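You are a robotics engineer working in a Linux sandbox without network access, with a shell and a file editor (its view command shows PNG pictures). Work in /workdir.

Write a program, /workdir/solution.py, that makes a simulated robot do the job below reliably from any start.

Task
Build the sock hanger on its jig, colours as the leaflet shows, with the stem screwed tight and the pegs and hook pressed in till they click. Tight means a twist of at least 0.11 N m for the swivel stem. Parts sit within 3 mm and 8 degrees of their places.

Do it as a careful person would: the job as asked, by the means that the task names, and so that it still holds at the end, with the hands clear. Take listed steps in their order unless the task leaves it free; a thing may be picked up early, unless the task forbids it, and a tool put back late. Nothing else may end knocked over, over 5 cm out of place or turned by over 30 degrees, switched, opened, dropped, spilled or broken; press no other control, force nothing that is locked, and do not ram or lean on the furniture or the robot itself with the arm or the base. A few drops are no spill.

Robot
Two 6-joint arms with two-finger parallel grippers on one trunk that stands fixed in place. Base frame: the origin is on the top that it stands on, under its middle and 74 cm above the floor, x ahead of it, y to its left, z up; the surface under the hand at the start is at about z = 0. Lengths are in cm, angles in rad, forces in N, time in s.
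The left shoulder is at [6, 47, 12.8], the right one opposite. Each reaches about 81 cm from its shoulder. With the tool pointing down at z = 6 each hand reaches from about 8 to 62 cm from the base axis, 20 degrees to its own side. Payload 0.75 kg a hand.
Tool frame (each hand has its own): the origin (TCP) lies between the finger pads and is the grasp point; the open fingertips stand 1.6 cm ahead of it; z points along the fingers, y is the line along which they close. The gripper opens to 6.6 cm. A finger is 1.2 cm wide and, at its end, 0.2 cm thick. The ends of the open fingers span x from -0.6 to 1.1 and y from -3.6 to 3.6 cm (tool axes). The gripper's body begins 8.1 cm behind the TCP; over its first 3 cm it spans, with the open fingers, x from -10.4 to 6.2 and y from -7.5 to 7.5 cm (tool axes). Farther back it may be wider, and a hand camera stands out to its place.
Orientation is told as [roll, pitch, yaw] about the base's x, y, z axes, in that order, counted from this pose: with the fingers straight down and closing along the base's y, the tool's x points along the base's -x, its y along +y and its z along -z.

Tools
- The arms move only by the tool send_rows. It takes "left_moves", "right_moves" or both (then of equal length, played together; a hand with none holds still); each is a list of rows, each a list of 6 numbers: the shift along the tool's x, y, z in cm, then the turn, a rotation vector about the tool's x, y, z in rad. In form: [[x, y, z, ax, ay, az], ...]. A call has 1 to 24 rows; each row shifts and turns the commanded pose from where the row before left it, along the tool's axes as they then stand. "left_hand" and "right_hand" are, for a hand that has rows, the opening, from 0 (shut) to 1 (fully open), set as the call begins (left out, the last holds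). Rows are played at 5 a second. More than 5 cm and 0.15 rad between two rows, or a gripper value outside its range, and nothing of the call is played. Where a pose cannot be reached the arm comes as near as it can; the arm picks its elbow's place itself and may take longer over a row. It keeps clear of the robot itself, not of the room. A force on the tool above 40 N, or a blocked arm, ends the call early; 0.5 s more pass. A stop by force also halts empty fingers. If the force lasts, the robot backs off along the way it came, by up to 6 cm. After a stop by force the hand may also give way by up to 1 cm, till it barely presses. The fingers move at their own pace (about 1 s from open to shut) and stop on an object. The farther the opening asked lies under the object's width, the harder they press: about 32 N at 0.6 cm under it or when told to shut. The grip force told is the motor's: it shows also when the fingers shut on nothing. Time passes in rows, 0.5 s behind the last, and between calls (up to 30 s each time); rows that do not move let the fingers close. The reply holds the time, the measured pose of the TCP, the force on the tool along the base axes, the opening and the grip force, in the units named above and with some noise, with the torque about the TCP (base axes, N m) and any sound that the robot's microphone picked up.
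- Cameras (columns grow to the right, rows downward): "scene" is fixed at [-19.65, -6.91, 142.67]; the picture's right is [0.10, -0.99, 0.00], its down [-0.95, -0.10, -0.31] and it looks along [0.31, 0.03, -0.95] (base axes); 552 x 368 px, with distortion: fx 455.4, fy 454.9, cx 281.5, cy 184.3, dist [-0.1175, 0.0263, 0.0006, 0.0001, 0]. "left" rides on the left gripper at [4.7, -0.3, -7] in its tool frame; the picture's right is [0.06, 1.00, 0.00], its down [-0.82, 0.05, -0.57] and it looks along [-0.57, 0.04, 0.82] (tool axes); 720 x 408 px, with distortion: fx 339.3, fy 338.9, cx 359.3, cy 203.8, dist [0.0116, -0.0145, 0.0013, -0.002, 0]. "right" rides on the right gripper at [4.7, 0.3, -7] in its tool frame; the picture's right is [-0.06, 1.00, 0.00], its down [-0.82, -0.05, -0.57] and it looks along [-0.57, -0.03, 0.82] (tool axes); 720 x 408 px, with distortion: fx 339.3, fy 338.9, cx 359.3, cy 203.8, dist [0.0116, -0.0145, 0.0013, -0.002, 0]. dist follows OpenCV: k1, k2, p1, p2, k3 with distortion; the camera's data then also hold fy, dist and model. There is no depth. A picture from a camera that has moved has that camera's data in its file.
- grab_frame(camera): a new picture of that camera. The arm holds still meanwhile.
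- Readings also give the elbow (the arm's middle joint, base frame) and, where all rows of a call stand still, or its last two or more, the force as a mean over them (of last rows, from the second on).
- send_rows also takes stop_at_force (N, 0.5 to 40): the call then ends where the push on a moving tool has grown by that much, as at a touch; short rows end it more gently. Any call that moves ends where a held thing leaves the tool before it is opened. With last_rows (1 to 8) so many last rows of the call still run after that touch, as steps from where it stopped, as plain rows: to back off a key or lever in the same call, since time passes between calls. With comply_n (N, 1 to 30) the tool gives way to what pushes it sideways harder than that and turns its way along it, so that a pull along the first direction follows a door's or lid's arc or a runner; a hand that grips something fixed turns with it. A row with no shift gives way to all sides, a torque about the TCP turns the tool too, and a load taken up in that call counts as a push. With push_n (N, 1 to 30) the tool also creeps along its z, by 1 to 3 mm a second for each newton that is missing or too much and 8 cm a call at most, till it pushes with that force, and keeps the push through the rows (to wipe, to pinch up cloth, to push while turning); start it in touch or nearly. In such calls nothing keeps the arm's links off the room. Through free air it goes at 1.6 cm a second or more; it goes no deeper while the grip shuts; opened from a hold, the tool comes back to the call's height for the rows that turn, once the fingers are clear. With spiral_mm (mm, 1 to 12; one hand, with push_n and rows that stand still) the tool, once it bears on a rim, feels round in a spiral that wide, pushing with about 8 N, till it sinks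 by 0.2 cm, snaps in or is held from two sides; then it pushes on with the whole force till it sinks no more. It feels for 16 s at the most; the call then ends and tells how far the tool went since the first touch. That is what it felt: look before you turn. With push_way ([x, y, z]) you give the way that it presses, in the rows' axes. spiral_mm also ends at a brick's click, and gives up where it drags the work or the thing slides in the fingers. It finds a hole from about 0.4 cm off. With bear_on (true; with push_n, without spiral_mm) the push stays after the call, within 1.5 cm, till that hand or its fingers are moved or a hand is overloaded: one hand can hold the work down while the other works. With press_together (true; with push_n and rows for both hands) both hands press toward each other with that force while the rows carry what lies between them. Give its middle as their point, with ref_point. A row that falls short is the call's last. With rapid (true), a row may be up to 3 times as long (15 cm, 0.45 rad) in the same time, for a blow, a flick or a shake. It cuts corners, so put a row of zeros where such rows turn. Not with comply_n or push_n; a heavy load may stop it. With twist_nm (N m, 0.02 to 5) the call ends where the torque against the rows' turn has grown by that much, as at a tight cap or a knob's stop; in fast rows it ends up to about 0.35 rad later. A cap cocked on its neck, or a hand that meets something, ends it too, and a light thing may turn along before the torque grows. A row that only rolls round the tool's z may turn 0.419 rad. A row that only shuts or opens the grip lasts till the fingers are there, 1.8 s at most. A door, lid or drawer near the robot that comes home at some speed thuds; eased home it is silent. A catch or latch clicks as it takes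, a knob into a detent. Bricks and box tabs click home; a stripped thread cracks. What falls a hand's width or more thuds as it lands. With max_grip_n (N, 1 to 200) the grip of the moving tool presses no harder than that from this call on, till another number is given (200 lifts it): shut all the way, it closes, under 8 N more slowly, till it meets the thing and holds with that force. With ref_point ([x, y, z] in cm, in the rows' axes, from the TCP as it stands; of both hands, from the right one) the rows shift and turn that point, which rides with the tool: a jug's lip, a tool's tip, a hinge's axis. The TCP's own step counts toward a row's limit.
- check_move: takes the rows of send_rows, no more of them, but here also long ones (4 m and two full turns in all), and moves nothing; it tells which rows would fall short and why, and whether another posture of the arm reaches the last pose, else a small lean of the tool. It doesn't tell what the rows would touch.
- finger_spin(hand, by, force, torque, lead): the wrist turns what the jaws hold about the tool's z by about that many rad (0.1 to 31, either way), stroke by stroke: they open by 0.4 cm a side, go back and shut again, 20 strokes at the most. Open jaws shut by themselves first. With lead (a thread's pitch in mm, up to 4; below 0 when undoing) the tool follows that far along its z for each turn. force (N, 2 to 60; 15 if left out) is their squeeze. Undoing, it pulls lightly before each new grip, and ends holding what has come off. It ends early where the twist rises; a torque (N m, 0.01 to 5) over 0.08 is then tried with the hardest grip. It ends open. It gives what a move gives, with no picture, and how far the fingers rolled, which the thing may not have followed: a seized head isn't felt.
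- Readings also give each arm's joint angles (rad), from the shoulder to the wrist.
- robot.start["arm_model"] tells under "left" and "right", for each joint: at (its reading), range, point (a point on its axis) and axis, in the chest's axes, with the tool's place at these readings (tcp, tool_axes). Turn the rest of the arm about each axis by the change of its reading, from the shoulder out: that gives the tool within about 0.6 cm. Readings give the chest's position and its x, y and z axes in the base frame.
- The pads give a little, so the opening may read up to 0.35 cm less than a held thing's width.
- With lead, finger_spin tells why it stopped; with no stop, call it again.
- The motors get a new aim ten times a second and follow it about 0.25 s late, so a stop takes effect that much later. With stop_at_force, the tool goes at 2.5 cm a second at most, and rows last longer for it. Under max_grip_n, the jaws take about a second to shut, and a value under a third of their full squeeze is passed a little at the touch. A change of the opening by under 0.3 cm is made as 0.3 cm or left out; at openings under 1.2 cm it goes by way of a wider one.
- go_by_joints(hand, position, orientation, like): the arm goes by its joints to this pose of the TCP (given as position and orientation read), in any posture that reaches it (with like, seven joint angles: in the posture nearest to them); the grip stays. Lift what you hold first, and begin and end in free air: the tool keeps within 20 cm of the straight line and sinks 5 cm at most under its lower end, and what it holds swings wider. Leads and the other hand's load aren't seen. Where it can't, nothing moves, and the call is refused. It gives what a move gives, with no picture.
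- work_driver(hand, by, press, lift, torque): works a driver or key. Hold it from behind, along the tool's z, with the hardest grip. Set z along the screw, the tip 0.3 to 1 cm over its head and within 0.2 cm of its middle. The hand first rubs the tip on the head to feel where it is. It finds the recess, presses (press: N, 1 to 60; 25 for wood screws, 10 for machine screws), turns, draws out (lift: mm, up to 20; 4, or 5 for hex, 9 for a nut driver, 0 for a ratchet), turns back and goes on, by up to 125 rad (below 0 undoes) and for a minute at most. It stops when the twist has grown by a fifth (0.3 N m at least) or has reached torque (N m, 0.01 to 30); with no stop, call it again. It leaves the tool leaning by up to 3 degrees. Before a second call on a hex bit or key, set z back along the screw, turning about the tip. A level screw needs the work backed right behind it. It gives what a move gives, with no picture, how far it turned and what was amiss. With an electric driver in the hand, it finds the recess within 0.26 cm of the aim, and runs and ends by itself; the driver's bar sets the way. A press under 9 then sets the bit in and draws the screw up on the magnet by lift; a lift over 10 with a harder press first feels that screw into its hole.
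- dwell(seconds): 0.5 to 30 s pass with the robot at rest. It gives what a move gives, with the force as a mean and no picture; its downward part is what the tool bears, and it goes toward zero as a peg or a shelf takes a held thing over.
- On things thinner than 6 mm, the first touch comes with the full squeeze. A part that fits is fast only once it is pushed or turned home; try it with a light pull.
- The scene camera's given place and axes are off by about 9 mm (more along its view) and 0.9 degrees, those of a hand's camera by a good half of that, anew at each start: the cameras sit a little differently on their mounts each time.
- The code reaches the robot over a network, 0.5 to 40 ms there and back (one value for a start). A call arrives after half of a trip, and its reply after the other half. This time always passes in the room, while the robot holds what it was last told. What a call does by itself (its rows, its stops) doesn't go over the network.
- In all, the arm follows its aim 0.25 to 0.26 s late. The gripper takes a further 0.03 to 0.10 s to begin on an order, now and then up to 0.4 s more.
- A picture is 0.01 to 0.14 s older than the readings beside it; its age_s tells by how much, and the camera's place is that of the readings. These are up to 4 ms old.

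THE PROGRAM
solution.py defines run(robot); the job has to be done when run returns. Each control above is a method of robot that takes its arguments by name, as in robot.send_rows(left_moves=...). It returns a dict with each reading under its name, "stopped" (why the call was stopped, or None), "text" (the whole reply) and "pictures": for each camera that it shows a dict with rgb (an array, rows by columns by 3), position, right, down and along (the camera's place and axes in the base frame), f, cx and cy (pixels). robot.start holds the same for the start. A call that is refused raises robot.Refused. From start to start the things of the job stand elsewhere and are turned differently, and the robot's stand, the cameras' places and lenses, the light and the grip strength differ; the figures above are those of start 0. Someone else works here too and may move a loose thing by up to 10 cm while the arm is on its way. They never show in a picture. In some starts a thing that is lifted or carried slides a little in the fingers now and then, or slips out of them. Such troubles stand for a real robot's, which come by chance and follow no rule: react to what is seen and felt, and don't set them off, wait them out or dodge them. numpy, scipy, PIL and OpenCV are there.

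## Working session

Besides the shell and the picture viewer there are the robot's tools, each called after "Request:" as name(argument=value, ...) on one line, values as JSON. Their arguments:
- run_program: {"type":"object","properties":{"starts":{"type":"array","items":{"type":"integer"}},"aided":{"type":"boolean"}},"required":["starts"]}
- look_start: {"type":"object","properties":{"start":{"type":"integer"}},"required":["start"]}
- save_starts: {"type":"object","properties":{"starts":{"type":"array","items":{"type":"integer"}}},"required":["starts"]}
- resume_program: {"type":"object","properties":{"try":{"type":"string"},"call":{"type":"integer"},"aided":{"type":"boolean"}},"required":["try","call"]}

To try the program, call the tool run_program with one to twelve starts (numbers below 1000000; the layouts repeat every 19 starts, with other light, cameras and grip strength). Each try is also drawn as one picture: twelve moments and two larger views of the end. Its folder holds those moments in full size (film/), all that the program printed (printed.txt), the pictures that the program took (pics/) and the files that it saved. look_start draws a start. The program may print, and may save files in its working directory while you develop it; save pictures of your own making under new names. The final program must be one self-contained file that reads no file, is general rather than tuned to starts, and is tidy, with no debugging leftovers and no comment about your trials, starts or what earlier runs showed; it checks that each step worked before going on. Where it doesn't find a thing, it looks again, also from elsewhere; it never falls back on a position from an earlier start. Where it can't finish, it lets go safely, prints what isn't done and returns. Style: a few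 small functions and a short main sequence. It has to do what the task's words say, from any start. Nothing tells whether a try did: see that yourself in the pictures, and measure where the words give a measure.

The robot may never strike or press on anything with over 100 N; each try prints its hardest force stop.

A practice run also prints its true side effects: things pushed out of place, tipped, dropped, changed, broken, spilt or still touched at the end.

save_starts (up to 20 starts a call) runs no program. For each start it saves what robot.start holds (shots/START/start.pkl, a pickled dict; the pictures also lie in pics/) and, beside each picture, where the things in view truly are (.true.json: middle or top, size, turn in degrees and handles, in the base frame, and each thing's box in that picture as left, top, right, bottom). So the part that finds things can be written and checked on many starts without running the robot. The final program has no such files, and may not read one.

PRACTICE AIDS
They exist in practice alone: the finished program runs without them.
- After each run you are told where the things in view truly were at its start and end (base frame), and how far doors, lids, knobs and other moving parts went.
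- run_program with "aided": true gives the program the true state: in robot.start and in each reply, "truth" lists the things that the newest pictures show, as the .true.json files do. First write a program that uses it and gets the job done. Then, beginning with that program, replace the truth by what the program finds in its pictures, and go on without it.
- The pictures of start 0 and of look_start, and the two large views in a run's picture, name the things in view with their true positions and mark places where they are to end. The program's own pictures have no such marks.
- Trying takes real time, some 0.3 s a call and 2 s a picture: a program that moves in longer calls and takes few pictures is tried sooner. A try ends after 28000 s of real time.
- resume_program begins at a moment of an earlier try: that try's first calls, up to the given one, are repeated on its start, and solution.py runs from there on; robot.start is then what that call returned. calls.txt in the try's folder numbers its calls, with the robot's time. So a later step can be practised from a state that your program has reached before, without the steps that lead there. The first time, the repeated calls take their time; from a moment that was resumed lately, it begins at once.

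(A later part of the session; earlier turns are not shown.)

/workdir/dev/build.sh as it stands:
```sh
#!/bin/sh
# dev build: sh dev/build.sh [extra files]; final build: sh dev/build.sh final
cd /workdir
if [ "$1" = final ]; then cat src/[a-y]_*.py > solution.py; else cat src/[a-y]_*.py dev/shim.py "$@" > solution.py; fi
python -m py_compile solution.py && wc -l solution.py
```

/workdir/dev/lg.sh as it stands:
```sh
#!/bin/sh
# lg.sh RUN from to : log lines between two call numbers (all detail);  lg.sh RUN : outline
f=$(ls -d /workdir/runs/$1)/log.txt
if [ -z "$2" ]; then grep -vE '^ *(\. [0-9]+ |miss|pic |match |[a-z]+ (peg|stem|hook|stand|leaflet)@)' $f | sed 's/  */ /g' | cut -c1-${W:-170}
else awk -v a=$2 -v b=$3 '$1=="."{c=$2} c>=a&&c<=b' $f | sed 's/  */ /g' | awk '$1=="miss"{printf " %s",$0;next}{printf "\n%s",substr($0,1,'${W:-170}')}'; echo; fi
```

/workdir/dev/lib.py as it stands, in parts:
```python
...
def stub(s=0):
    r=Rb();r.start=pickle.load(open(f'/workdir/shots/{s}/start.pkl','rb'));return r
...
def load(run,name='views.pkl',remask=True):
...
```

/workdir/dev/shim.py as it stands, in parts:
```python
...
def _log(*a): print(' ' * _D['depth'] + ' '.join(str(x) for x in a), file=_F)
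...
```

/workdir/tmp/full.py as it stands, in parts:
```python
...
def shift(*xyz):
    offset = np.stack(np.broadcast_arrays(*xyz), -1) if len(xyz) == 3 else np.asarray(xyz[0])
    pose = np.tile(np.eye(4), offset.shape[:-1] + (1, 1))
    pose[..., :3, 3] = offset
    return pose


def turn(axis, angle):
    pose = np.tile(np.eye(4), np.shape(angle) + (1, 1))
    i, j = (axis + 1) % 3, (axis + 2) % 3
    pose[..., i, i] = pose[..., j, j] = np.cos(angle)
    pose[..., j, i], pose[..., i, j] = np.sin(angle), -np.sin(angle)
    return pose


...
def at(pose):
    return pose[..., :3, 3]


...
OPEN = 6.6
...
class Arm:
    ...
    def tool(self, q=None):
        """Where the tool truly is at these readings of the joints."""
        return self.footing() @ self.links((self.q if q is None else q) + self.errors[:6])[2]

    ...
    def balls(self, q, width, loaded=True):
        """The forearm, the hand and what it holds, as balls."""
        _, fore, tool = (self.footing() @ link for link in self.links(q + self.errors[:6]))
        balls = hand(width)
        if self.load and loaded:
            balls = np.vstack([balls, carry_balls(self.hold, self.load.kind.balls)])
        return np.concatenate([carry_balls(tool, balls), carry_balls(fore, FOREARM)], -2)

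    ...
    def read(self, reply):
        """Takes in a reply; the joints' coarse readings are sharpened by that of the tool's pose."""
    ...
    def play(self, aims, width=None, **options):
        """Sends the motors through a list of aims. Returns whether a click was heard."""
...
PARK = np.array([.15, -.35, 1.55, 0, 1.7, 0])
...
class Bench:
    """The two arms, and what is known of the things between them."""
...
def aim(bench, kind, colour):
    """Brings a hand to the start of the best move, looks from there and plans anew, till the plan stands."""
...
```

```bash
cd /workdir; cat dev/presses.py; for s in 5 10 2 6; do echo == $s; python dev/presses.py 029_start$s; done 2>&1 | cut -c1-220
```

```text
import re,sys,glob,numpy as np
for f in sorted(glob.glob('runs/%s*/log.txt'%sys.argv[1])):
    L=[l for l in open(f) if 'TEXT' not in l];num=lambda s:np.array(re.findall(r'-?[0-9]+\.?[0-9]*',s),float)
    for i,l in enumerate(L):
        if l.strip().startswith('> press '):
            miss=num(L[i-1]) if 'miss' in L[i-1] else np.zeros(3);p0=num(re.search(r'\[.*?\]',L[i-2] if 'miss' in L[i-1] else [x for x in L[:i] if x.strip().startswith('. ')][-1])[0])-miss;o=[]
            for m in L[i+1:]:
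                if not m.strip().startswith('. '): break
                p,F=[num(x) for x in re.findall(r'\[.*?\]',m)[:2]];o.append('%.2f/%d%s'%(p[2],F[2],'!' if 'HEARD' in m else ''));d=p-p0 if 'HEARD' in m or len(o)==1 else d
            print(f[5:16],l.split()[2][0],'off %.2f %.2f'%tuple(d[:2]),' '.join(o[:-1]))
== 5
029_start5/ r off 0.17 -0.11 12.55/12 12.44/13 12.36/14 12.17/14 12.05/17 12.04/19 11.80/22 11.59/21 11.58/24 11.62/-1
029_start5/ r off 0.00 -0.01 12.32/12 12.16/13 12.02/14 11.65/14 11.47/17! 11.46/21
029_start5/ r off 0.03 -0.11 12.03/11 11.72/11 11.64/15 11.63/16 11.46/20! 11.46/24
029_start5/ r off 0.21 -0.10 11.89/5 11.71/12 11.69/14 11.48/14! 11.44/19
029_start5/ r off 0.10 -0.45 11.67/11 11.67/8 11.66/14 11.66/15 11.66/20 11.65/23 11.65/26 11.65/-1
029_start5/ r off -0.13 0.09 11.58/10! 11.56/14
029_start5/ l off 0.01 0.04 11.81/15 11.63/15 11.45/19! 11.44/19
029_start5/ r off -0.01 -0.04 12.08/9 11.83/12 11.53/10! 11.46/15
029_start5/ r off 0.10 -0.33 12.25/11 12.13/14 12.12/16 11.89/15 11.44/16! 11.43/20
029_start5/ l off -0.07 0.26 12.01/8 11.68/5 11.65/11 11.60/13 11.60/17 11.58/18 11.57/24 11.62/1
029_start5/ l off -0.09 -0.01 11.61/7 11.61/11 11.56/11 11.54/13 11.51/15 11.51/20 11.49/24 11.60/2
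== 10
029_start10 l off -0.14 -0.24 12.39/11 12.28/10 12.11/14 11.91/14 11.83/18 11.45/21! 11.45/25
029_start10 l off -0.04 0.14 12.30/13 12.10/13 11.90/12 11.56/14! 11.43/18
029_start10 r off 0.14 0.02 12.18/11 11.94/12 11.65/13 11.52/16! 11.52/17
029_start10 r off -0.04 -0.01 12.28/7 12.27/12 12.27/16 11.79/14 11.52/16! 11.53/19
029_start10 l off 0.15 0.13 12.47/10 12.41/9 11.98/10 11.73/15 11.72/17 11.71/18 11.74/26 11.72/0
029_start10 r off -0.17 -0.15 11.88/10 11.82/11! 11.68/12
029_start10 l off 0.37 0.10 12.09/11 11.80/13 11.52/13! 11.47/15
== 2
029_start2/ l off 0.08 -0.18 11.80/13 11.48/11! 11.42/14
029_start2/ l off 0.20 -0.12 11.98/12 11.93/16 11.49/14! 11.47/18
029_start2/ l off 0.07 -0.02 11.94/10 11.79/12 11.63/10 11.48/12! 11.44/16
029_start2/ l off -0.26 0.17 11.86/10 11.55/12 11.54/11 11.54/18 11.54/16 11.53/23 11.54/26 11.67/-1!
029_start2/ l off -0.13 0.04 11.53/8 11.55/8 11.55/12 11.55/13 11.55/14 11.54/19 11.56/20 11.54/29 11.95/-2
029_start2/ r off -0.05 -0.17 11.49/11 11.48/9 11.48/15 11.48/18 11.48/22 11.46/25 11.48/4
029_start2/ r off -0.08 -0.15 11.49/3 11.49/10 11.49/12 11.46/10 11.46/16 11.45/19 11.43/21 11.43/28 11.49/3
== 6
029_start6/ l off -0.10 -0.02 11.85/9 11.64/8 11.51/8 11.39/12! 11.39/16
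029_start6/ l off 0.01 0.04 12.00/12 11.64/12 11.60/14 11.51/18! 11.38/18
029_start6/ r off 0.04 -0.13 11.70/6 11.40/6! 11.35/13
029_start6/ r off -0.04 -0.01 12.51/10 12.31/11 11.93/13 11.78/14 11.40/16! 11.39/17
029_start6/ r off -0.22 -0.18 12.08/9 12.06/11 11.87/11 11.64/14 11.63/16 11.63/23 11.63/26 11.67/3!
029_start6/ l off -0.15 0.25 11.57/6 11.57/9 11.57/10 11.55/13 11.55/15 11.55/21 11.55/21 11.54/29 11.54/0
029_start6/ r off -0.15 -0.24 11.56/1 11.53/7 11.53/9 11.53/14 11.54/16 11.53/21 11.53/22 11.53/29 11.55/-1
029_start6/ l off -0.17 0.14 11.60/9 11.60/11 11.59/15 11.59/14 11.59/16 11.59/19 11.58/24 11.60/1
029_start6/ r off 0.00 -0.18 11.60/6 11.59/7 11.58/10 11.57/12 11.58/18 11.58/22 11.56/24 11.61/-1
```

```bash
cd /workdir; n=$(grep -n '> press ' runs/029_start6/log.txt | sed -n 5p | cut -d: -f1); sed -n "$((n-8)),$((n+52))p" runs/029_start6/log.txt | sed 's/  */ /g' | cut -c1-150
```

```text
 . 319 545.7 r 4 [42.37 -0.59 15.6 ] F [-3.9, -4.7, -2.2] Tz -0.05 w 0.76 0.0 q [ 0.14 1.48 -1.51] 
 miss [-0.03 -0.16 0.06]
 . 320 546.8 r 3 [42.44 -0.5 15.9 ] F [-5.2, -6.2, -1.6] Tz 0.04 w 0.76 0.1 q [ 0.13 1.48 -1.51] 
 miss [ 0.04 -0.08 0.36]
 . 321 548.1 r 4 [42.47 -0.46 15.33] F [-1.0, -0.5, 0.0] Tz 0.06 w 0.76 0.1 q [ 0.13 1.46 -1.51] 
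 miss [ 0.06 -0.03 -0.21]
 . 322 549.3 r 3 [42.46 -0.44 15.79] F [-5.8, -6.8, -3.4] Tz 0.05 w 0.76 0.1 q [ 0.13 1.49 -1.51] 
 miss [ 0.05 -0.01 0.25]
 > press right arr call 322 ev 82
 . 323 552.6 r 14 [42.51 -0.58 12.08] F [3.9, 3.6, 9.8] Tz -0.01 w 0.72 0.1 q [ 0.13 1.32 -1.54] 
 . 324 553.5 r 2 [42.47 -0.61 12.06] F [3.1, 2.9, 11.3] Tz -0.01 w 0.68 0.1 q [ 0.14 1.32 -1.54] 
 . 325 554.5 r 2 [42.35 -0.7 11.87] F [-1.4, -2.1, 11.6] Tz -0.04 w 0.68 0.1 q [ 0.14 1.33 -1.54] 
 . 326 555.4 r 2 [42.2 -0.72 11.64] F [0.8, 0.2, 14.4] Tz 0.0 w 0.65 0.1 q [ 0.14 1.32 -1.54] 
 . 327 556.3 r 2 [42.19 -0.73 11.63] F [0.0, 0.7, 16.6] Tz 0.01 w 0.65 0.0 q [ 0.14 1.32 -1.54] 
 . 328 557.2 r 2 [42.19 -0.73 11.63] F [4.6, 5.6, 23.6] Tz 0.07 w 0.65 0.0 q [ 0.14 1.32 -1.54] 
 . 329 558.1 r 2 [42.18 -0.74 11.63] F [4.0, 4.6, 26.1] Tz -0.07 w 0.61 0.1 q [ 0.14 1.32 -1.54] 
 . 330 559.2 r 3 [42.19 -0.61 11.67] F [5.2, 6.8, 3.3] Tz 0.06 w 0.76 0.2 q [ 0.14 1.31 -1.54] HEARD snap 
 . 331 560.8 r 5 [42.33 -0.53 12.32] F [-5.6, -6.0, -1.4] Tz 0.06 w 0.76 0.0 q [ 0.14 1.33 -1.54] 
 miss [-0.08 -0.11 0.29]
 . 332 562.1 r 4 [42.37 -0.47 12.06] F [-3.6, -4.4, 0.6] Tz 0.01 w 0.76 0.1 q [ 0.14 1.34 -1.54] 
 miss [-0.03 -0.04 0.03]
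 . 333 563.0 r 2 [42.29 -0.51 11.68] F [1.3, 0.3, 8.9] Tz -0.03 w 0.76 0.1 q [ 0.14 1.34 -1.54] 
 . 334 563.9 r 2 [42.41 -0.54 11.6 ] F [3.6, 3.8, 11.7] Tz -0.02 w 0.72 0.1 q [ 0.14 1.33 -1.54] 
 . 335 564.8 r 2 [42.4 -0.57 11.6 ] F [0.4, 0.8, 10.9] Tz 0.01 w 0.68 0.0 q [ 0.14 1.33 -1.54] 
 . 336 565.8 r 2 [42.4 -0.58 11.6 ] F [3.2, 3.8, 15.2] Tz -0.06 w 0.65 0.0 q [ 0.14 1.33 -1.54] 
 . 337 566.7 r 2 [42.39 -0.6 11.57] F [2.2, 2.6, 19.6] Tz 0.0 w 0.65 0.0 q [ 0.14 1.33 -1.54] 
 . 338 567.6 r 2 [42.37 -0.62 11.56] F [0.1, 0.4, 20.6] Tz -0.02 w 0.58 0.1 q [ 0.14 1.33 -1.54] 
 . 339 568.5 r 2 [42.37 -0.63 11.56] F [8.7, 9.6, 27.5] Tz 0.07 w 0.58 0.1 q [ 0.14 1.33 -1.54] 
 . 340 569.4 r 2 [42.36 -0.64 11.55] F [5.4, 6.3, 29.7] Tz -0.01 w 0.58 0.0 q [ 0.14 1.33 -1.54] 
 . 341 570.5 r 3 [42.36 -0.64 11.62] F [-0.1, -0.6, 1.5] Tz 0.09 w 0.76 0.7 q [ 0.14 1.33 -1.54] 
 . 342 571.9 r 4 [42.23 -0.27 11.95] F [-4.4, -5.4, -2.0] Tz -0.02 w 0.76 0.0 q [ 0.14 1.34 -1.54] 
 miss [-0.18 0.15 -0. ]
 . 343 573.0 r 3 [42.32 -0.44 12.1 ] F [-4.4, -5.6, -1.7] Tz -0.06 w 0.76 0.0 q [ 0.14 1.35 -1.54] 
 miss [-0.09 -0.01 0.15]
 . 344 574.1 r 3 [42.36 -0.32 11.95] F [2.2, 2.8, 0.7] Tz 0.03 w 0.76 0.1 q [ 0.14 1.34 -1.54] 
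 miss [-0.05 0.1 0. ]
 . 345 575.1 r 2 [42.36 -0.36 11.94] F [-0.7, 0.0, -0.1] Tz 0.06 w 0.76 0.1 q [ 0.14 1.34 -1.54] 
 miss [-0.05 0.06 -0.01]
 . 346 576.0 r 2 [42.36 -0.42 11.6 ] F [2.7, 4.0, 9.1] Tz -0.02 w 0.72 0.1 q [ 0.14 1.33 -1.54] 
 . 347 576.9 r 2 [42.35 -0.43 11.6 ] F [-1.2, -0.4, 8.1] Tz -0.02 w 0.68 0.2 q [ 0.14 1.33 -1.54] 
 . 348 577.8 r 2 [42.33 -0.44 11.59] F [-1.1, -1.1, 12.6] Tz 0.0 w 0.65 0.1 q [ 0.14 1.34 -1.54] 
 . 349 578.8 r 2 [42.33 -0.45 11.59] F [0.7, 2.8, 17.1] Tz -0.05 w 0.65 0.0 q [ 0.14 1.33 -1.54] 
 . 350 579.7 r 2 [42.33 -0.46 11.58] F [3.7, 4.9, 21.5] Tz 0.0 w 0.65 0.1 q [ 0.14 1.33 -1.54] 
 . 351 580.6 r 2 [42.31 -0.48 11.58] F [0.8, 1.6, 20.9] Tz 0.01 w 0.61 0.2 q [ 0.14 1.33 -1.54] 
 . 352 581.5 r 2 [42.3 -0.49 11.57] F [8.9, 10.4, 28.3] Tz 0.0 w 0.58 0.2 q [ 0.14 1.33 -1.54] 
 . 353 582.4 r 2 [42.29 -0.51 11.57] F [6.2, 9.5, 30.4] Tz 0.05 w 0.54 0.0 q [ 0.14 1.33 -1.54] 
 . 354 583.3 r 2 [42.28 -0.52 11.57] F [2.0, 4.0, 31.1] Tz 0.03 w 0.54 0.0 q [ 0.14 1.33 -1.54] 
 . 355 584.3 r 2 [42.26 -0.53 11.56] F [2.9, 5.4, 32.7] Tz 0.01 w 0.5 0.0 q [ 0.14 1.33 -1.54] 
 . 356 585.3 r 2 [42.26 -0.51 11.64] F [-2.2, -2.1, -1.7] Tz 0.01 w 0.5 0.1 q [ 0.14 1.33 -1.54] STOP stopped in row 2 (right hand): the force on the 
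 !! press Stopped('stopped in row 2 (right hand): the force on the tool passed its limit at 41 N (the readings are from after the stop); the commanded
 . 357 587.0 r 6 [42.31 -0.45 17.84] F [-5.9, -7.4, -2.7] Tz 0.04 w 0.47 0.0 q [ 0.14 1.57 -1.5 ] 
 miss [-0.1 -0.03 0.1 ]
 !! press_peg Stopped('stopped in row 2 (right hand): the force on the tool passed its limit at 41 N (the readings are from after the stop); the comma
!! mount Stopped('stopped in row 2 (right hand): the force on the tool passed its limit at 41 N (the readings are from after the stop); the commanded 
> clear_hands call 357 ev 83
 . 358 591.7 r 21 [ 33.38 -43.17 34.51] F [2.8, -0.7, 2.9] Tz 0.06 w 0.47 0.0 q [ 0.03 1.69 -0.02] 
> mount white peg(11.5,0.0) call 358 ev 84
 > inspect white peg(11.5,0.0) call 358 ev 85
 . 359 595.2 l 14 [39.92 7.41 14.17] F [-4.2, 3.4, -0.1] Tz 0.04 w 6.59 0.1 q [ 0.68 1.3 -0.62] 
 pic 62 left call 360 [38.92 14.51 17.3 ]
 . 361 598.6 l 14 [34.2 43.45 34.63] F [2.9, -0.4, 2.1] Tz -0.02 w 6.59 0.1 q [ 0.02 1.69 -0.02] 
```

```bash
cd /workdir; n=$(grep -n '> press ' runs/029_start2/log.txt | sed -n 4p | cut -d: -f1); sed -n "$((n-3)),$((n+22))p" runs/029_start2/log.txt | sed 's/  */ /g' | cut -c1-150;  grep -h HEARD runs/029*/log.txt | sed 's/.*HEARD//' | cut -c1-60| sort | uniq -c
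```

```text
 miss [-0.14 0.11 0.26]
 . 432 724.5 l 4 [40.3 0.61 15.62] F [2.0, -3.3, 2.6] Tz 0.05 w 0.9 0.1 q [-0.04 1.62 -2.21] 
 miss [-0.02 -0.06 -0.04]
 > press left arr call 432 ev 92
 . 433 727.9 l 14 [40.05 0.53 11.86] F [0.3, -2.3, 10.1] Tz 0.02 w 0.9 0.8 q [-0.04 1.48 -2.21] 
 . 434 728.8 l 2 [40.07 0.59 11.55] F [2.4, -2.9, 12.7] Tz -0.02 w 0.9 0.0 q [-0.04 1.47 -2.21] 
 . 435 729.8 l 2 [40.07 0.65 11.54] F [0.5, 0.2, 11.2] Tz -0.03 w 0.82 0.1 q [-0.04 1.48 -2.21] 
 . 436 730.7 l 2 [40.07 0.65 11.54] F [3.3, -4.8, 18.2] Tz -0.02 w 0.86 0.0 q [-0.04 1.47 -2.21] 
 . 437 731.6 l 2 [40.08 0.67 11.54] F [-1.6, 2.9, 16.2] Tz -0.01 w 0.82 0.0 q [-0.05 1.48 -2.21] 
 . 438 732.6 l 2 [40.07 0.68 11.53] F [4.4, -7.3, 23.9] Tz 0.06 w 0.82 0.0 q [-0.04 1.47 -2.21] 
 . 439 733.5 l 2 [40.08 0.69 11.54] F [2.2, -4.4, 26.3] Tz 0.11 w 0.78 0.0 q [-0.04 1.47 -2.21] 
 . 440 734.7 l 3 [40.06 0.84 11.67] F [-2.5, 5.4, -1.9] Tz -0.03 w 0.9 0.1 q [-0.05 1.49 -2.21] HEARD snap 
 . 441 736.0 l 4 [40.15 0.56 12.12] F [-3.5, 4.1, -1.0] Tz 0.01 w 0.9 0.1 q [-0.04 1.5 -2.21] 
 miss [-0.17 -0.11 0.18]
 . 442 737.2 l 3 [40.24 0.59 12.11] F [2.9, -3.3, 0.7] Tz -0.04 w 0.9 0.0 q [-0.04 1.49 -2.21] 
 miss [-0.07 -0.08 0.17]
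 . 443 738.3 l 3 [40.25 0.7 11.82] F [3.1, -5.8, 1.9] Tz -0.03 w 0.9 0.0 q [-0.05 1.49 -2.2 ] 
 miss [-0.07 0.03 -0.12]
 . 444 739.2 l 2 [40.29 0.66 11.84] F [-2.4, 4.0, -1.4] Tz 0.04 w 0.9 0.1 q [-0.05 1.49 -2.2 ] 
 miss [-0.03 -0.01 -0.1 ]
 . 445 740.2 l 2 [40.3 0.53 11.86] F [3.6, -4.9, 0.4] Tz 0.01 w 0.9 0.0 q [-0.04 1.48 -2.21] 
 miss [-0.01 -0.14 -0.08]
 . 446 741.1 l 2 [40.25 0.72 11.53] F [3.2, -4.4, 9.3] Tz 0.02 w 0.86 0.1 q [-0.04 1.47 -2.21] 
 . 447 742.1 l 2 [40.25 0.73 11.53] F [2.8, -3.8, 12.3] Tz 0.03 w 0.86 0.1 q [-0.04 1.47 -2.21] 
 . 448 743.0 l 2 [40.22 0.74 11.54] F [3.8, -5.3, 14.9] Tz 0.03 w 0.82 0.0 q [-0.04 1.46 -2.21] 
 . 449 743.9 l 2 [40.25 0.79 11.52] F [-0.7, 0.7, 15.1] Tz 0.02 w 0.82 0.0 q [-0.05 1.47 -2.21] 
     24  snap 
```

```bash
cd /workdir; cat > dev/ol.sh <<'E'
#!/bin/sh
# short outline: one line per mount
for r in "$@"; do echo "== $r"; awk '
/^> mount/{printf "\n%s %s c%s:",$3,$4,$(NF-2)}
/^> clear_hands/{printf " [clear]"}
/> (take|push|lay_down|set_in|press_peg|tighten_stem|survey|stroke|inspect|leave) /{n=$2; printf " %s",n; if(n=="take"||n=="push") printf "(%s %s c%s)",substr($3,6,1),$5,$(NF-2)}
/> watch /{printf " w"}
/> press /{printf " P"}
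/HEARD/{printf " *%s*",$NF}
/^ *!! /{m=$0; sub(/^ *!! [a-z_]+ /,"",m); if(m!=last) printf " !!{c%s %s}",c,substr(m,9,48); last=m}
$1=="."{c=$2; last=""}' /workdir/runs/$r/log.txt; echo; done
E
sh dev/ol.sh 029_start5 029_start10 029_start2 029_start6
```

```text
== 029_start5
 survey
red peg(4.2,4.2) c97: take(l 0.80 c101) set_in w w w w leave press_peg P *snap*
red peg(-4.2,4.2) c164: take(r 0.78 c168) set_in w w leave press_peg P *snap*
red peg(-4.2,-4.2) c200: take(l 0.80 c204) lay_down take(l 0.80 c225) set_in w w w w leave press_peg P *snap*
red peg(4.2,-4.2) c270: take(r 0.62 c274) lay_down take(r 0.80 c295) set_in w w leave press_peg P *snap*
white peg(11.5,0.0) c335: take(l 0.79 c340) set_in !!{c354 'something is in the way of the left hand')} [clear] lay_down
white peg(11.5,0.0) c364: inspect survey take(l 0.80 c481) set_in w w w w w w w w !!{c558 'the white peg does not go into its seat')} [clear] lay_down
white peg(11.5,0.0) c568: inspect survey take(l 0.80 c620) set_in w w w w w !!{c662 'the white peg is not seen in the fingers')} w w leave press_peg P !!{c724 'the white peg did not click home')} [clear]
white peg(11.5,0.0) c725: inspect survey press_peg P *snap*
white peg(0.0,11.5) c846: take(r 0.80 c849) lay_down take(r 0.80 c867) set_in w w w w w w w w leave press_peg P *snap*
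white peg(-11.5,0.0) c959: take(r 0.69 c963) lay_down take(r 0.80 c981) set_in w w leave press_peg P *snap*
white peg(-0.0,-11.5) c1016: !!{c1016 'the part was not found')} [clear]
white peg(-0.0,-11.5) c1018: inspect survey push(l 0.80 c1072) take(l 0.80 c1090) !!{c1098 'stopped in row 5 (left hand): the held thing le} [clear]
white peg(-0.0,-11.5) c1100: inspect survey take(l 0.80 c1217) set_in w w w w leave press_peg P *snap*
yellow peg(8.1,8.1) c1275: take(r 0.80 c1278) set_in w w leave press_peg !!{c1313 'something is in the way of the left hand')} [clear]
yellow peg(8.1,8.1) c1314: inspect survey press_peg !!{c1367 'something is in the way of the left hand')} [clear]
yellow peg(8.1,8.1) c1368: inspect survey press_peg !!{c1422 'something is in the way of the left hand')} [clear]
yellow peg(8.1,8.1) c1423: inspect survey press_peg P *snap* !!{c1511 'the yellow peg did not click home')} [clear]
yellow peg(8.1,8.1) c1512: inspect survey press_peg P !!{c1597 'stopped in row 2 (left hand): the force on the } !!{c1598 'stopped in row 2 (left hand): the force on the } [clear]
== 029_start10
 survey
red peg(4.2,4.2) c97: take(l 0.80 c101) set_in w w leave press_peg P *snap*
red peg(-4.2,4.2) c138: take(r 0.70 c142) lay_down take(r 0.80 c159) set_in w w leave press_peg P *snap*
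red peg(-4.2,-4.2) c199: take(r 0.80 c203) lay_down take(r 0.80 c222) set_in w w leave press_peg P *snap*
red peg(4.2,-4.2) c258: take(l 0.42 c263) lay_down take(l 0.80 c280) set_in w w leave press_peg P *snap*
white peg(11.5,0.0) c319: take(l 0.80 c323) set_in w w w !!{c349 'the white peg is not seen in the fingers')} [clear] lay_down
white peg(11.5,0.0) c358: inspect survey take(l 0.80 c410) set_in w w w !!{c440 'the white peg is not seen in the fingers')} [clear] lay_down
white peg(11.5,0.0) c451: inspect survey take(r 0.80 c518) lay_down take(r 0.80 c535) set_in w w leave press_peg P !!{c606 'stopped in row 2 (left hand): the force on the } !!{c607 'stopped in row 2 (left hand): the force on the } [clear]
white peg(11.5,0.0) c608: inspect survey press_peg P *snap*
white peg(0.0,11.5) c668: take(l 0.49 c673) set_in w w leave press_peg P *snap*
white peg(-11.5,0.0) c705: take(l 0.66 c712) lay_down take(l 0.80 c739) set_in w w w w !!{c780 'the white peg is not seen in the fingers')} w w !!{c798 'the white peg is not seen in the fingers')} w w !!{c815 'the white peg is not seen in the fingers')} !!{c817 'the white peg does not go into its seat')} [clear] lay_down !!{c820 'stopped in row 24 (left hand): the held thing l} [clear]
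white peg(-11.5,0.0) c823: inspect survey take(r 0.80 c943) lay_down take(r 0.80 c964) set_in w !!{c976 'the white peg is not seen in the fingers')} [clear] lay_down
white peg(-11.5,0.0) c986: inspect survey take(r 0.80 c1101) set_in w w w w !!{c1137 'the white peg is not seen in the fingers')} w w leave press_peg !!{c1158 'something is in the way of the left hand')} [clear]
white peg(-11.5,0.0) c1159: inspect survey !!{c1279 'the part was not found')} [clear]
== 029_start2
 survey
red peg(4.2,4.2) c98: take(l 0.80 c102) set_in w w leave press_peg P *snap*
red peg(-4.2,4.2) c140: take(r 0.75 c144) lay_down take(r 0.80 c164) set_in !!{c186 'something is in the way of the right hand')} [clear] lay_down
red peg(-4.2,4.2) c194: inspect survey take(r 0.80 c287) set_in w w leave press_peg P *snap*
red peg(-4.2,-4.2) c322: take(r 0.80 c326) lay_down take(r 0.80 c345) set_in w w leave press_peg P *snap*
red peg(4.2,-4.2) c381: take(l 0.80 c384) lay_down take(l 0.80 c401) set_in w w leave press_peg P *snap* !!{c466 'stopped in row 2 (left hand): the force on the } !!{c467 'stopped in row 2 (left hand): the force on the } [clear]
red peg(4.2,-4.2) c469: inspect survey press_peg !!{c522 'something is in the way of the left hand')} [clear]
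red peg(4.2,-4.2) c523: inspect survey press_peg P !!{c620 'the red peg did not click home')} [clear]
red peg(4.2,-4.2) c621: inspect survey press_peg P !!{c688 'something is in the way of the right hand')} !!{c689 'something is in the way of the right hand')} [clear]
red peg(4.2,-4.2) c690: inspect survey press_peg P !!{c779 'stopped in row 2 (right hand): the force on the} !!{c780 'stopped in row 2 (right hand): the force on the} [clear]
== 029_start6
 survey
red peg(4.2,4.2) c98: take(r 0.79 c101) set_in w w leave press_peg P *snap*
red peg(-4.2,4.2) c138: take(l 0.65 c141) set_in w w leave press_peg P *snap*
red peg(-4.2,-4.2) c176: take(l 0.80 c180) set_in w w leave press_peg P *snap*
red peg(4.2,-4.2) c209: take(r 0.74 c212) lay_down take(r 0.80 c230) set_in w w leave press_peg P *snap*
white peg(11.5,0.0) c274: take(l 0.80 c278) set_in w w w w leave press_peg P *snap* !!{c356 'stopped in row 2 (right hand): the force on the} !!{c357 'stopped in row 2 (right hand): the force on the} [clear]
white peg(11.5,0.0) c358: inspect survey press_peg P !!{c453 'the white peg did not click home')} [clear]
white peg(11.5,0.0) c454: inspect survey press_peg P !!{c548 'the white peg did not click home')} [clear]
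white peg(11.5,0.0) c549: inspect survey press_peg P !!{c647 'the white peg did not click home')} [clear]
white peg(11.5,0.0) c648: inspect survey press_peg P !!{c747 'the white peg did not click home')} [clear]
```

```bash
cd /workdir; W=140; export W; sh dev/lg.sh 029_start5 347 354; sh dev/lg.sh 029_start5 1307 1313;  sh dev/lg.sh 029_start2 178 186; sh dev/lg.sh 029_start2 517 522
```

```text
 . 347 592.3 l 5 [21.92 9.91 3.98] F [0.1, 0.1, -2.8] Tz -0.03 w 2.24 29.4 q [-0.08 1.28 -0.31]   miss [-0.02 0.16 -0.42]
 . 348 594.1 l 6 [21.9 9.75 6.78] F [-0.4, -0.6, -1.9] Tz 0.03 w 2.24 28.6 q [-0.07 1.35 -0.32]   miss [-0.05 -0. -0.11]
 . 349 595.7 l 5 [21.87 9.69 12.38] F [0.5, 0.2, -2.6] Tz 0.02 w 2.24 29.5 q [-0.07 1.52 -0.33]   miss [-0.07 -0.06 -0.02]
 < fetch left cpu 0.7
 > set_in left white peg(11.5,0.0) call 349 ev 85
 > hover left white peg(11.5,0.0) call 349 ev 86
 . 350 599.7 l 17 [48.36 -3.75 19.64] F [4.7, -2.5, 0.9] Tz 0.01 w 2.24 29.2 q [ 1.19 1.33 -1.38] 
 . 351 601.5 l 6 [47.19 -3.89 17.1 ] F [0.0, -0.2, -1.5] Tz 0.05 w 2.24 28.5 q [ 1.22 1.31 -1.48]   miss [-0.44 -0.09 -0.2 ]
 . 352 603.1 l 4 [47.52 -3.84 17.77] F [-8.3, 5.4, -0.3] Tz 0.03 w 2.24 29.6 q [ 1.22 1.31 -1.48]   miss [-0.11 -0.04 0.48]
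 . 353 604.4 l 4 [47.57 -3.81 16.86] F [-8.7, 5.5, -0.9] Tz 0.01 w 2.24 29.0 q [ 1.22 1.31 -1.48]   miss [-0.06 -0.02 -0.44]
 . 354 606.0 l 4 [47.63 -3.87 18.2 ] F [-6.1, 4.6, -0.5] Tz 0.03 w 2.24 29.2 q [ 1.22 1.32 -1.47]   miss [ 0.01 -0.07 0.9 ]
 !! hover Trouble('something is in the way of the left hand')
 !! set_in Trouble('something is in the way of the left hand')
!! mount Trouble('something is in the way of the left hand')
> clear_hands call 354 ev 87

 . 1307 2076.1 r 22 [ 32.56 -42.37 34.25] F [2.8, 0.9, 2.7] Tz -0.09 w 3.33 0.1 q [-0. 1.68 0.05] 
 . 1308 2081.2 l 23 [43.61 3.19 18.03] F [-1.1, 1.0, -0.4] Tz 0.04 w 0.88 0.2 q [-0. 1.72 -1.49] 
 . 1309 2082.9 l 5 [43.42 3.53 14.98] F [7.3, -7.7, 2.4] Tz -0.05 w 0.88 0.1 q [-0.01 1.57 -1.49]   miss [-0.14 0.18 -0.86]
 . 1310 2084.4 l 5 [43.42 3.5 15.5 ] F [-2.3, 3.2, -0.9] Tz -0.01 w 0.88 0.0 q [-0.01 1.58 -1.47]   miss [-0.14 0.15 -0.33]
 . 1311 2085.8 l 4 [43.39 3.47 15.8 ] F [-4.0, 5.3, -2.8] Tz 0.06 w 0.88 0.1 q [-0.01 1.58 -1.48]   miss [-0.17 0.12 -0.04]
 . 1312 2086.9 l 3 [43.58 3.27 16.3 ] F [-2.8, 4.2, -0.8] Tz -0.06 w 0.88 0.0 q [-0.01 1.59 -1.48]   miss [ 0.02 -0.08 0.47]
 . 1313 2088.3 l 4 [43.44 3.44 15.29] F [-1.2, 2.1, -1.0] Tz 0.02 w 0.88 0.1 q [-0.01 1.57 -1.48]   miss [-0.12 0.09 -0.55]
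 !! press_peg Trouble('something is in the way of the left hand')
!! mount Trouble('something is in the way of the left hand')
> clear_hands call 1313 ev 255

 . 178 310.7 r 2 [ 53.82 -30.75 1.93] F [1.4, 1.0, 0.0] Tz 0.0 w 2.22 28.0 q [0.53 1.09 1.49] 
 > plan_lift right call 178 ev 30
 < plan_lift arr [ 0. 0. 10.] cpu 0.1
 . 179 312.3 r 5 [ 53.83 -30.78 3.8 ] F [0.4, -0.1, -2.3] Tz 0.01 w 2.22 27.6 q [0.52 1.13 1.52]   miss [ 0. -0.03 -0.13]
 . 180 314.1 r 6 [ 53.83 -30.85 6.34] F [-0.1, 0.1, -2.5] Tz 0.03 w 2.22 29.0 q [0.5 1.19 1.55]   miss [ 0.01 -0.1 -0.09]
 . 181 315.7 r 5 [ 53.83 -30.81 12. ] F [-0.1, -0.1, -2.7] Tz 0.05 w 2.22 28.2 q [0.48 1.33 1.62]   miss [ 0.01 -0.06 0.07]
 < fetch right cpu 3.2
 > set_in right red peg(-4.2,4.2) call 181 ev 31
 > hover right red peg(-4.2,4.2) call 181 ev 32
 . 182 321.1 r 24 [34.39 8.28 21.57] F [0.0, 0.4, 1.8] Tz 0.05 w 2.22 27.7 q [-0.95 1.01 1.41] 
 . 183 322.1 r 2 [31.12 8.96 20.27] F [0.1, 1.0, 1.2] Tz 0.03 w 2.22 28.1 q [-0.99 1.07 1.41] 
 . 184 324.1 r 6 [32.33 8.87 17.46] F [-0.2, 0.2, 1.8] Tz 0.01 w 2.22 28.0 q [-0.99 1.03 1.44]   miss [0.67 0.03 0.1 ]
 . 185 325.9 r 5 [32.08 8.94 17.28] F [0.7, 5.4, 0.2] Tz 0.07 w 2.22 28.1 q [-0.99 1.03 1.44]   miss [ 0.42 0.1 -0.08]
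 . 186 327.2 r 4 [31.67 8.77 16.71] F [2.3, 7.1, 0.3] Tz 0.04 w 2.22 27.8 q [-1. 1.03 1.46]   miss [ 0.02 -0.07 -0.65]
 !! hover Trouble('something is in the way of the right hand')
 !! set_in Trouble('something is in the way of the right hand')
!! mount Trouble('something is in the way of the right hand')
> clear_hands call 186 ev 33

 . 518 829.1 r 12 [ 34.07 -42.9 34.38] F [2.2, 1.3, 2.5] Tz -0.05 w 6.59 0.0 q [0.01 1.69 0. ] 
 > find_things [view104 view105 view106 view107 view108] call 518 ev 97
 < find_things 0 cpu 4.4
 < survey 
 black stem@[43.45 31.8 11.1 ][0. 0. 1.]
 blue hook@[ 43.18 -22.3 8.9 ][0. 0. 1.]
 wood stand@[35.2 31.84 7.4 ][0. 0. 1.]
 wood stand@[ 34.82 -22.23 7.4 ][0. 0. 1.]
 white leaflet@[69.59 9.5 11.26][ 0.5 -0.01 0.87]
 yellow peg@[40.13 40.63 1.25][ 0.46 -0.88 0.13]
 yellow peg@[18.59 -8.4 1.25][ 0.09 -0.99 0.13]
 yellow peg@[ 21.01 -28.36 1.25][ 0.1 -0.99 0.13]
 yellow peg@[22.79 40.48 1.25][ 0.2 -0.97 0.13]
 white peg@[17.83 32.49 1.25][-0.61 0.78 0.13]
 white peg@[42.95 22.35 1.25][0.87 0.48 0.13]
 white peg@[53.7 -0.94 1.25][0.71 0.69 0.13]
 white peg@[ 51.67 -15.65 1.25][ 0.38 -0.91 0.13] cpu 5.5
 > press_peg red peg(4.2,-4.2) call 518 ev 98
 . 519 837.4 l 17 [39.12 -0.21 14.36] F [-4.5, 7.8, -2.7] Tz -0.04 w 0.7 0.0 q [-0.07 1.59 0.18] 
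 . 520 839.6 l 6 [41.03 0.4 12.13] F [-5.6, 5.0, -1.6] Tz 0.02 w 0.7 0.1 q [-0.04 1.54 0.14]   miss [ 0.38 -0.13 -0.19]
 . 521 841.2 l 4 [41.07 0.29 12.02] F [6.9, -9.2, 1.4] Tz -0.02 w 0.7 0.1 q [-0.04 1.53 0.14]   miss [ 0.42 -0.24 -0.3 ]
 . 522 842.8 l 5 [41.05 0.2 12.51] F [6.6, -7.7, 1.3] Tz 0.02 w 0.7 0.0 q [-0.04 1.52 0.14]   miss [ 0.4 -0.33 0.19]
 !! press_peg Trouble('something is in the way of the left hand')
!! mount Trouble('something is in the way of the left hand')
> clear_hands call 522 ev 99
```

```bash
cd /workdir; cat > dev/x2.py <<'E'

def _exp(robot):
    b=Bench(robot);rec=[]
    for arm in b.arms: b.go(arm,PARK,OPEN)
    arm=b.arms[0]
    P=[shift(47,-4,27)@turn(Z,-2.2)@turn(Y,np.pi+1.1), shift(43,3,22)@turn(Z,-.9)@turn(Y,np.pi-.2), shift(22,28,24)@turn(Y,np.pi)]
    Q=[np.array([.85,.35,1.05,1.2,1.3,-1.4]),np.array([.85,.45,1.0,0,1.6,-1.5]),np.array([.7,-.35,2.0,0,1.4,0])]
    for k,q0 in enumerate(Q):
        _log('posture',at(arm.tool(q0)))
        arm.play([q0,q0])
        def go(d,tag,n=2,**o):
            a0=arm.aim.copy();arm.play(list(np.linspace(a0,q0+d,n)[1:])+[q0+d],**o);rec.append((k,tag,arm.aim.copy(),arm.q.copy(),arm.reply['left_wrist_force'],arm.reply['time_s']))
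        one=np.array([1,1,1,1,1,1.])
        for s in list(range(1,7))+list(range(5,-7,-1))+list(range(-5,1)): go(one*.005*s,'stair')
        for amp in (.01,.015,.025):
            for s in (1,-1,1,-1):
                go(one*amp*s,'alt');go(one*amp*s,'hold')
            for s in (1,-1,1,-1):
                go(one*amp*s,'altF',4,stop_at_force=22);go(one*amp*s,'hold')
    _pk.dump(rec,open('rec.pkl','wb'))
_run=_exp
E
sh dev/build.sh dev/x2.py; cat > /tmp/c.py <<'E'
exec(open('dev/lib.py').read())
a=Bench(stub(0)).arms[0]
for q in [np.array([.85,.35,1.05,1.2,1.3,-1.4]),np.array([.85,.45,1.0,0,1.6,-1.5]),np.array([.7,-.35,2.0,0,1.4,0])]: print(at(a.tool(q)),a.balls(q,6.6)[:,2].min())
E
python /tmp/c.py
```

```text
1435 solution.py
[26.79 -3.88 38.05] 34.111430579350966
[39.04  9.39 20.9 ] 18.984613448284534
[26.72 29.55 20.75] 19.080480749277736
```

Request:
run_program(starts=[5,6], aided=true)

```text
start 5: the program ran to its end; ended at 263 s after 221 calls; force stops 0; side effects: none; picture: runs/030_start5/film.png
truly, at the start (base frame, cm): hanging peg middle [27.1, 33.8, 0.9], turned -122.0 degrees; hanging peg middle [28.1, -40.9, 0.9], turned -28.0 degrees; hanging peg middle [22.1, 13.0, 0.8], turned 90.0 degrees; hanging peg middle [21.7, -41.3, 0.8], turned 70.0 degrees; hanging peg middle [44.2, -21.9, 0.8], turned -164.0 degrees; hanging peg middle [20.5, 30.8, 0.8], turned 47.0 degrees; hanging peg middle [15.3, -30.8, 0.8], turned 129.0 degrees; hanging peg middle [19.8, 35.9, 0.8], turned 29.0 degrees; hanging peg middle [16.9, 14.2, 0.8], turned 89.0 degrees; hanging peg middle [17.6, -22.8, 0.8], turned 138.0 degrees; hanging peg middle [51.1, 24.8, 0.8], turned 172.0 degrees; hanging peg middle [48.5, -36.0, 0.8], turned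 70.0 degrees; swivel stem middle [41.4, 23.2, 10.5], turned -102.0 degrees; swivel hook middle [42.8, -32.0, 12.1], turned -90.0 degrees; hanger ring middle [36.0, -5.0, 8.9], turned -90.0 degrees; peg stand middle [34.5, -32.0, 4.3], turned -90.0 degrees
truly, at the end (base frame, cm): hanging peg middle [27.1, 33.8, 0.9], turned -122.0 degrees; hanging peg middle [28.1, -40.9, 0.9], turned -28.0 degrees; hanging peg middle [22.1, 13.0, 0.8], turned 90.0 degrees; hanging peg middle [21.7, -41.3, 0.8], turned 70.0 degrees; hanging peg middle [44.2, -21.9, 0.8], turned -164.0 degrees; hanging peg middle [20.5, 30.8, 0.8], turned 47.0 degrees; hanging peg middle [15.3, -30.8, 0.8], turned 129.0 degrees; hanging peg middle [19.8, 35.9, 0.8], turned 29.0 degrees; hanging peg middle [16.9, 14.2, 0.8], turned 89.0 degrees; hanging peg middle [17.6, -22.8, 0.8], turned 138.0 degrees; hanging peg middle [51.1, 24.8, 0.8], turned 172.0 degrees; hanging peg middle [48.5, -36.0, 0.8], turned 70.0 degrees; swivel stem middle [41.4, 23.2, 10.5], turned -102.0 degrees; swivel hook middle [42.8, -32.0, 12.1], turned -90.0 degrees; peg stand middle [33.3, 24.9, 4.3], turned -102.0 degrees; peg stand middle [34.5, -32.0, 4.3], turned -90.0 degrees
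calls 221 pics 0 real 152 cpu 1

start 6: the program ran to its end; ended at 258 s after 221 calls; force stops 0; side effects: none; picture: runs/030_start6/film.png
truly, at the start (base frame, cm): hanging peg middle [31.4, 31.9, 1.0], turned -11.0 degrees; hanging peg middle [39.7, -17.2, 0.9], turned 138.0 degrees; hanging peg middle [21.7, 40.5, 0.8], turned 151.0 degrees; hanging peg middle [14.8, -32.9, 0.8], turned -45.0 degrees; hanging peg middle [34.9, -16.1, 0.8], turned -137.0 degrees; hanging peg middle [18.6, 14.3, 0.8], turned -126.0 degrees; hanging peg middle [13.3, -19.8, 0.8], turned 49.0 degrees; hanging peg middle [20.7, 12.9, 0.8], turned 57.0 degrees; hanging peg middle [15.9, 30.3, 0.8], turned -106.0 degrees; hanging peg middle [21.2, -18.5, 1.0], turned -80.0 degrees; hanging peg middle [39.3, 35.3, 0.8], turned 3.0 degrees; hanging peg middle [47.2, -20.9, 0.8], turned 76.0 degrees; swivel stem middle [41.1, 25.3, 10.5], turned -81.0 degrees; swivel hook middle [39.3, -23.9, 12.1], turned -79.0 degrees; hanger ring middle [31.0, 0.0, 8.9], turned -90.0 degrees; peg stand middle [31.1, -25.5, 4.3], turned -79.0 degrees
truly, at the end (base frame, cm): hanging peg middle [31.4, 31.9, 1.0], turned -11.0 degrees; hanging peg middle [39.7, -17.2, 0.9], turned 138.0 degrees; hanging peg middle [21.7, 40.5, 0.8], turned 151.0 degrees; hanging peg middle [14.8, -32.9, 0.8], turned -45.0 degrees; hanging peg middle [34.9, -16.1, 0.8], turned -137.0 degrees; hanging peg middle [18.6, 14.3, 0.8], turned -126.0 degrees; hanging peg middle [13.3, -19.8, 0.8], turned 49.0 degrees; hanging peg middle [20.7, 12.9, 0.8], turned 57.0 degrees; hanging peg middle [15.9, 30.3, 0.8], turned -106.0 degrees; hanging peg middle [21.2, -18.5, 1.0], turned -80.0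 degrees; hanging peg middle [39.3, 35.3, 0.8], turned 3.0 degrees; hanging peg middle [47.2, -20.9, 0.8], turned 76.0 degrees; swivel stem middle [41.1, 25.3, 10.5], turned -81.0 degrees; swivel hook middle [39.3, -23.9, 12.1], turned -79.0 degrees; peg stand middle [33.0, 24.0, 4.3], turned -81.0 degrees; hanger ring middle [31.0, 0.0, 8.9], turned -90.0 degrees
calls 221 pics 0 real 154 cpu 1
```

```bash
cd /workdir; python - <<'E'
import pickle,numpy as np
np.set_printoptions(linewidth=220,suppress=True,precision=1)
r=pickle.load(open('runs/030_start5/rec.pkl','rb'))
for k in (0,1):
    R=[x for x in r if x[0]==k];q0=R[23][2]
    print('posture',k)
    for x in R[:24:2]+R[24:56]:
        if x[1]=='hold': print('   hold dq',(x[3]-last)*1e3);continue
        print('%6s %4.0f'%(x[1],(x[2]-q0)[0]*1e3),'lag',(x[2]-x[3])*1e3,end='' if x[1]!='stair' else '\n');last=x[3]
E
```

```text
posture 0
 stair    5 lag [  1.8 -10.6   2.9  27.8  -5.1  -7.2]
 stair   15 lag [ 1.5 -9.1 11.5 26.1 -5.5 -4.4]
 stair   25 lag [ 2.  -3.6  9.6 25.8  3.2 -1.7]
 stair   25 lag [ -2.9 -11.4   9.   21.   -5.5  -7.1]
 stair   15 lag [ -9.8 -20.8  -1.2  20.8   1.8  -4.9]
 stair    5 lag [-10.  -26.1  -2.   17.6   3.4  -4.4]
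 stair   -5 lag [-11.1 -25.9  -4.8  19.   -1.6  -5.4]
 stair  -15 lag [-10.4 -31.    8.   22.   -4.4  -8.7]
 stair  -25 lag [ -9.  -29.4  -1.1  19.5  -4.7  -7.9]
 stair  -25 lag [ -5.5 -24.7   9.5  25.7   1.2  -1.9]
 stair  -15 lag [  1.6 -15.1  14.9  23.4  -4.2  -3.4]
 stair   -5 lag [ 1.2 -8.4 13.4 27.6 -2.7 -7.1]
   alt   10 lag [ 0.5 -7.2 13.6 26.3 -0.1 -6.6]   hold dq [ 0.3  0.4  0.1 -0.3  0.3  0.1]
   alt  -10 lag [ -5.7 -28.2  -2.7  14.7  -7.7 -10.3]   hold dq [-0.2 -0.7  0.1 -0.3 -0.9  0.1]
   alt   10 lag [ 0.6 -6.7  9.5 26.6  0.8 -2.8]   hold dq [ 0.1  0.6  3.2  0.2 -0.   0.2]
   alt  -10 lag [ -6.  -26.9  -2.6  17.   -8.1 -12.3]   hold dq [-0.   0.3 -1.4 -0.1  0.4  0.2]
  altF   10 lag [ 1.2 -9.3  2.7 21.1 -2.9 -1. ]   hold dq [ 0.3  0.1 -0.1  0.  -0.2  0. ]
  altF  -10 lag [ -8.7 -28.6  -5.6  14.   -2.8  -3.7]   hold dq [-0.2 -0.1 -1.3 -0.7  0.5  0.1]
  altF   10 lag [-0.6 -8.7  7.7 22.5  5.5  2.6]   hold dq [ 0.1  0.3  0.1  0.2  0.7 -0. ]
  altF  -10 lag [ -9.  -27.7  -3.1  21.7  -1.   -5.2]   hold dq [-0.1 -0.2 -2.  -2.   0.   0.4]
   alt   15 lag [-1.  -4.7  7.5 22.7  1.9  3.8]   hold dq [ 0.   0.7 -0.6 -0.1  1.   0.2]
   alt  -15 lag [ -6.9 -33.2   4.6  19.1  -7.5  -9.2]   hold dq [-0.4 -6.5  0.7 -0.3 -4.4 -2.2]
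   alt   15 lag [-0.7 -7.  10.4 26.4 -0.7 -2.9]   hold dq [ 0.1  0.2  0.3 -0.  -0.4  0.4]
   alt  -15 lag [ -5.9 -29.8  -8.3  17.4  -4.6  -7.5]   hold dq [-0.1 -0.9 -0.1  0.  -0.3 -0.1]
  altF   15 lag [ 1.4 -6.9 13.1 24.8 -1.9 -6.4]   hold dq [ 0.1  0.1  0.7  0.1 -0.3 -0.2]
  altF  -15 lag [ -7.8 -31.3  -1.3  19.9  -4.5 -12.6]   hold dq [-0.1 -0.3 -1.3 -0.2 -0.8 -0.3]
  altF   15 lag [ -0.4 -12.   20.1  27.4  -4.4  -4.4]   hold dq [-0.   0.1  0.5  0.1 -0.1  0. ]
  altF  -15 lag [-10.4 -31.7   0.7  23.8  -4.3 -15.8]   hold dq [-0.1 -0.6 -0.3 -0.  -0.3 -0.1]
posture 1
 stair    5 lag [  2.  -12.7   7.7  12.7 -12.4   0.8]
 stair   15 lag [ 2.9 -9.1 11.2 12.1 -8.3  3.8]
 stair   25 lag [ 3.6 -7.7 15.6 12.1 -5.8  2.3]
 stair   25 lag [ -2.9 -13.7   8.5  14.1  -8.2  -5.3]
 stair   15 lag [ -8.4 -23.6   9.6  11.7 -13.8  -8.8]
 stair    5 lag [ -8.9 -32.8   7.4  11.5 -13.6  -6.7]
 stair   -5 lag [ -7.6 -35.8   6.2   8.4 -12.2  -3.7]
 stair  -15 lag [ -8.9 -31.7   2.9  12.7  -9.6  -2.4]
 stair  -25 lag [ -7.9 -32.5   3.9   9.9  -6.   -3.7]
 stair  -25 lag [ -4.3 -31.1  15.3  14.   -7.9  -1.4]
 stair  -15 lag [ -0.5 -20.6  11.1  15.5  -4.1   1.2]
 stair   -5 lag [ -0.8 -10.7  16.1  17.   -9.4   0.9]
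   alt   10 lag [-0.6 -5.7 13.1 14.5 -1.8 -2.2]   hold dq [ 0.1  0.4  0.1  0.1  0.5 -0.4]
   alt  -10 lag [ -7.7 -26.2   2.3  12.7  -7.1  -7.7]   hold dq [-0.1  0.3 -1.2 -0.   0.7 -0.1]
   alt   10 lag [ 2.8 -9.7 13.4 11.2 -8.3  1.9]   hold dq [ 0.3  0.1  0.1 -0.3  0.3  0.2]
   alt  -10 lag [ -6.3 -29.1  10.4   9.5 -14.7  -5.6]   hold dq [ 0.7 -0.4 -0.3 -4.4 -4.   1.1]
  altF   10 lag [ 0.4 -9.6 14.7 11.9 -5.3  3.7]   hold dq [ 0.1  0.3  0.5  0.  -0.1  0.1]
  altF  -10 lag [ -9.4 -29.4   5.   13.5 -13.3  -5.9]   hold dq [-0.1 -0.4 -0.3 -0.1 -0.2 -0.1]
  altF   10 lag [ -1.7 -10.3  16.9  18.   -6.2  -2. ]   hold dq [ 0.1  0.   0.7  0.2 -0.3  0.5]
  altF  -10 lag [ -6.3 -30.    4.2  12.3  -7.6  -2.5]   hold dq [-0.1 -0.5 -0.2 -0.1 -0.5 -0.1]
   alt   15 lag [-4.2 -6.  11.4 18.  -4.3 -1. ]   hold dq [0.  0.2 1.2 0.  0.1 0. ]
   alt  -15 lag [ -6.3 -27.5 -11.9  10.8  -3.3  -5.8]   hold dq [-0.  -0.4 -0.5 -0.  -0.1 -0. ]
   alt   15 lag [-0.9 -4.8  6.9 15.3 -3.  -1. ]   hold dq [ 0.1 -0.2  1.3  0.  -0.8  0.1]
   alt  -15 lag [ -6.2 -33.3   4.4   8.   -7.4  -5.9]   hold dq [-0.6 -2.1  0.1 -4.8 -1.5 -0.1]
  altF   15 lag [ 0.2 -6.3  8.9 16.2 -4.6 -1.9]   hold dq [ 0.1 -0.2  1.1  0.1 -0.4  0.1]
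  altF  -15 lag [ -8.  -34.4   3.5  10.4 -11.3  -4.1]   hold dq [ 0.  -0.1 -1.4 -0.1  0.2 -0. ]
  altF   15 lag [ 1.9 -8.3 12.7 12.6 -6.   0.3]   hold dq [ 0.1 -0.3  1.2  0.  -0.7  0.1]
  altF  -15 lag [ -7.3 -32.    1.9  10.7  -6.1  -1.8]   hold dq [-0.1 -0.3 -0.5 -0.   0.1 -0.1]
```

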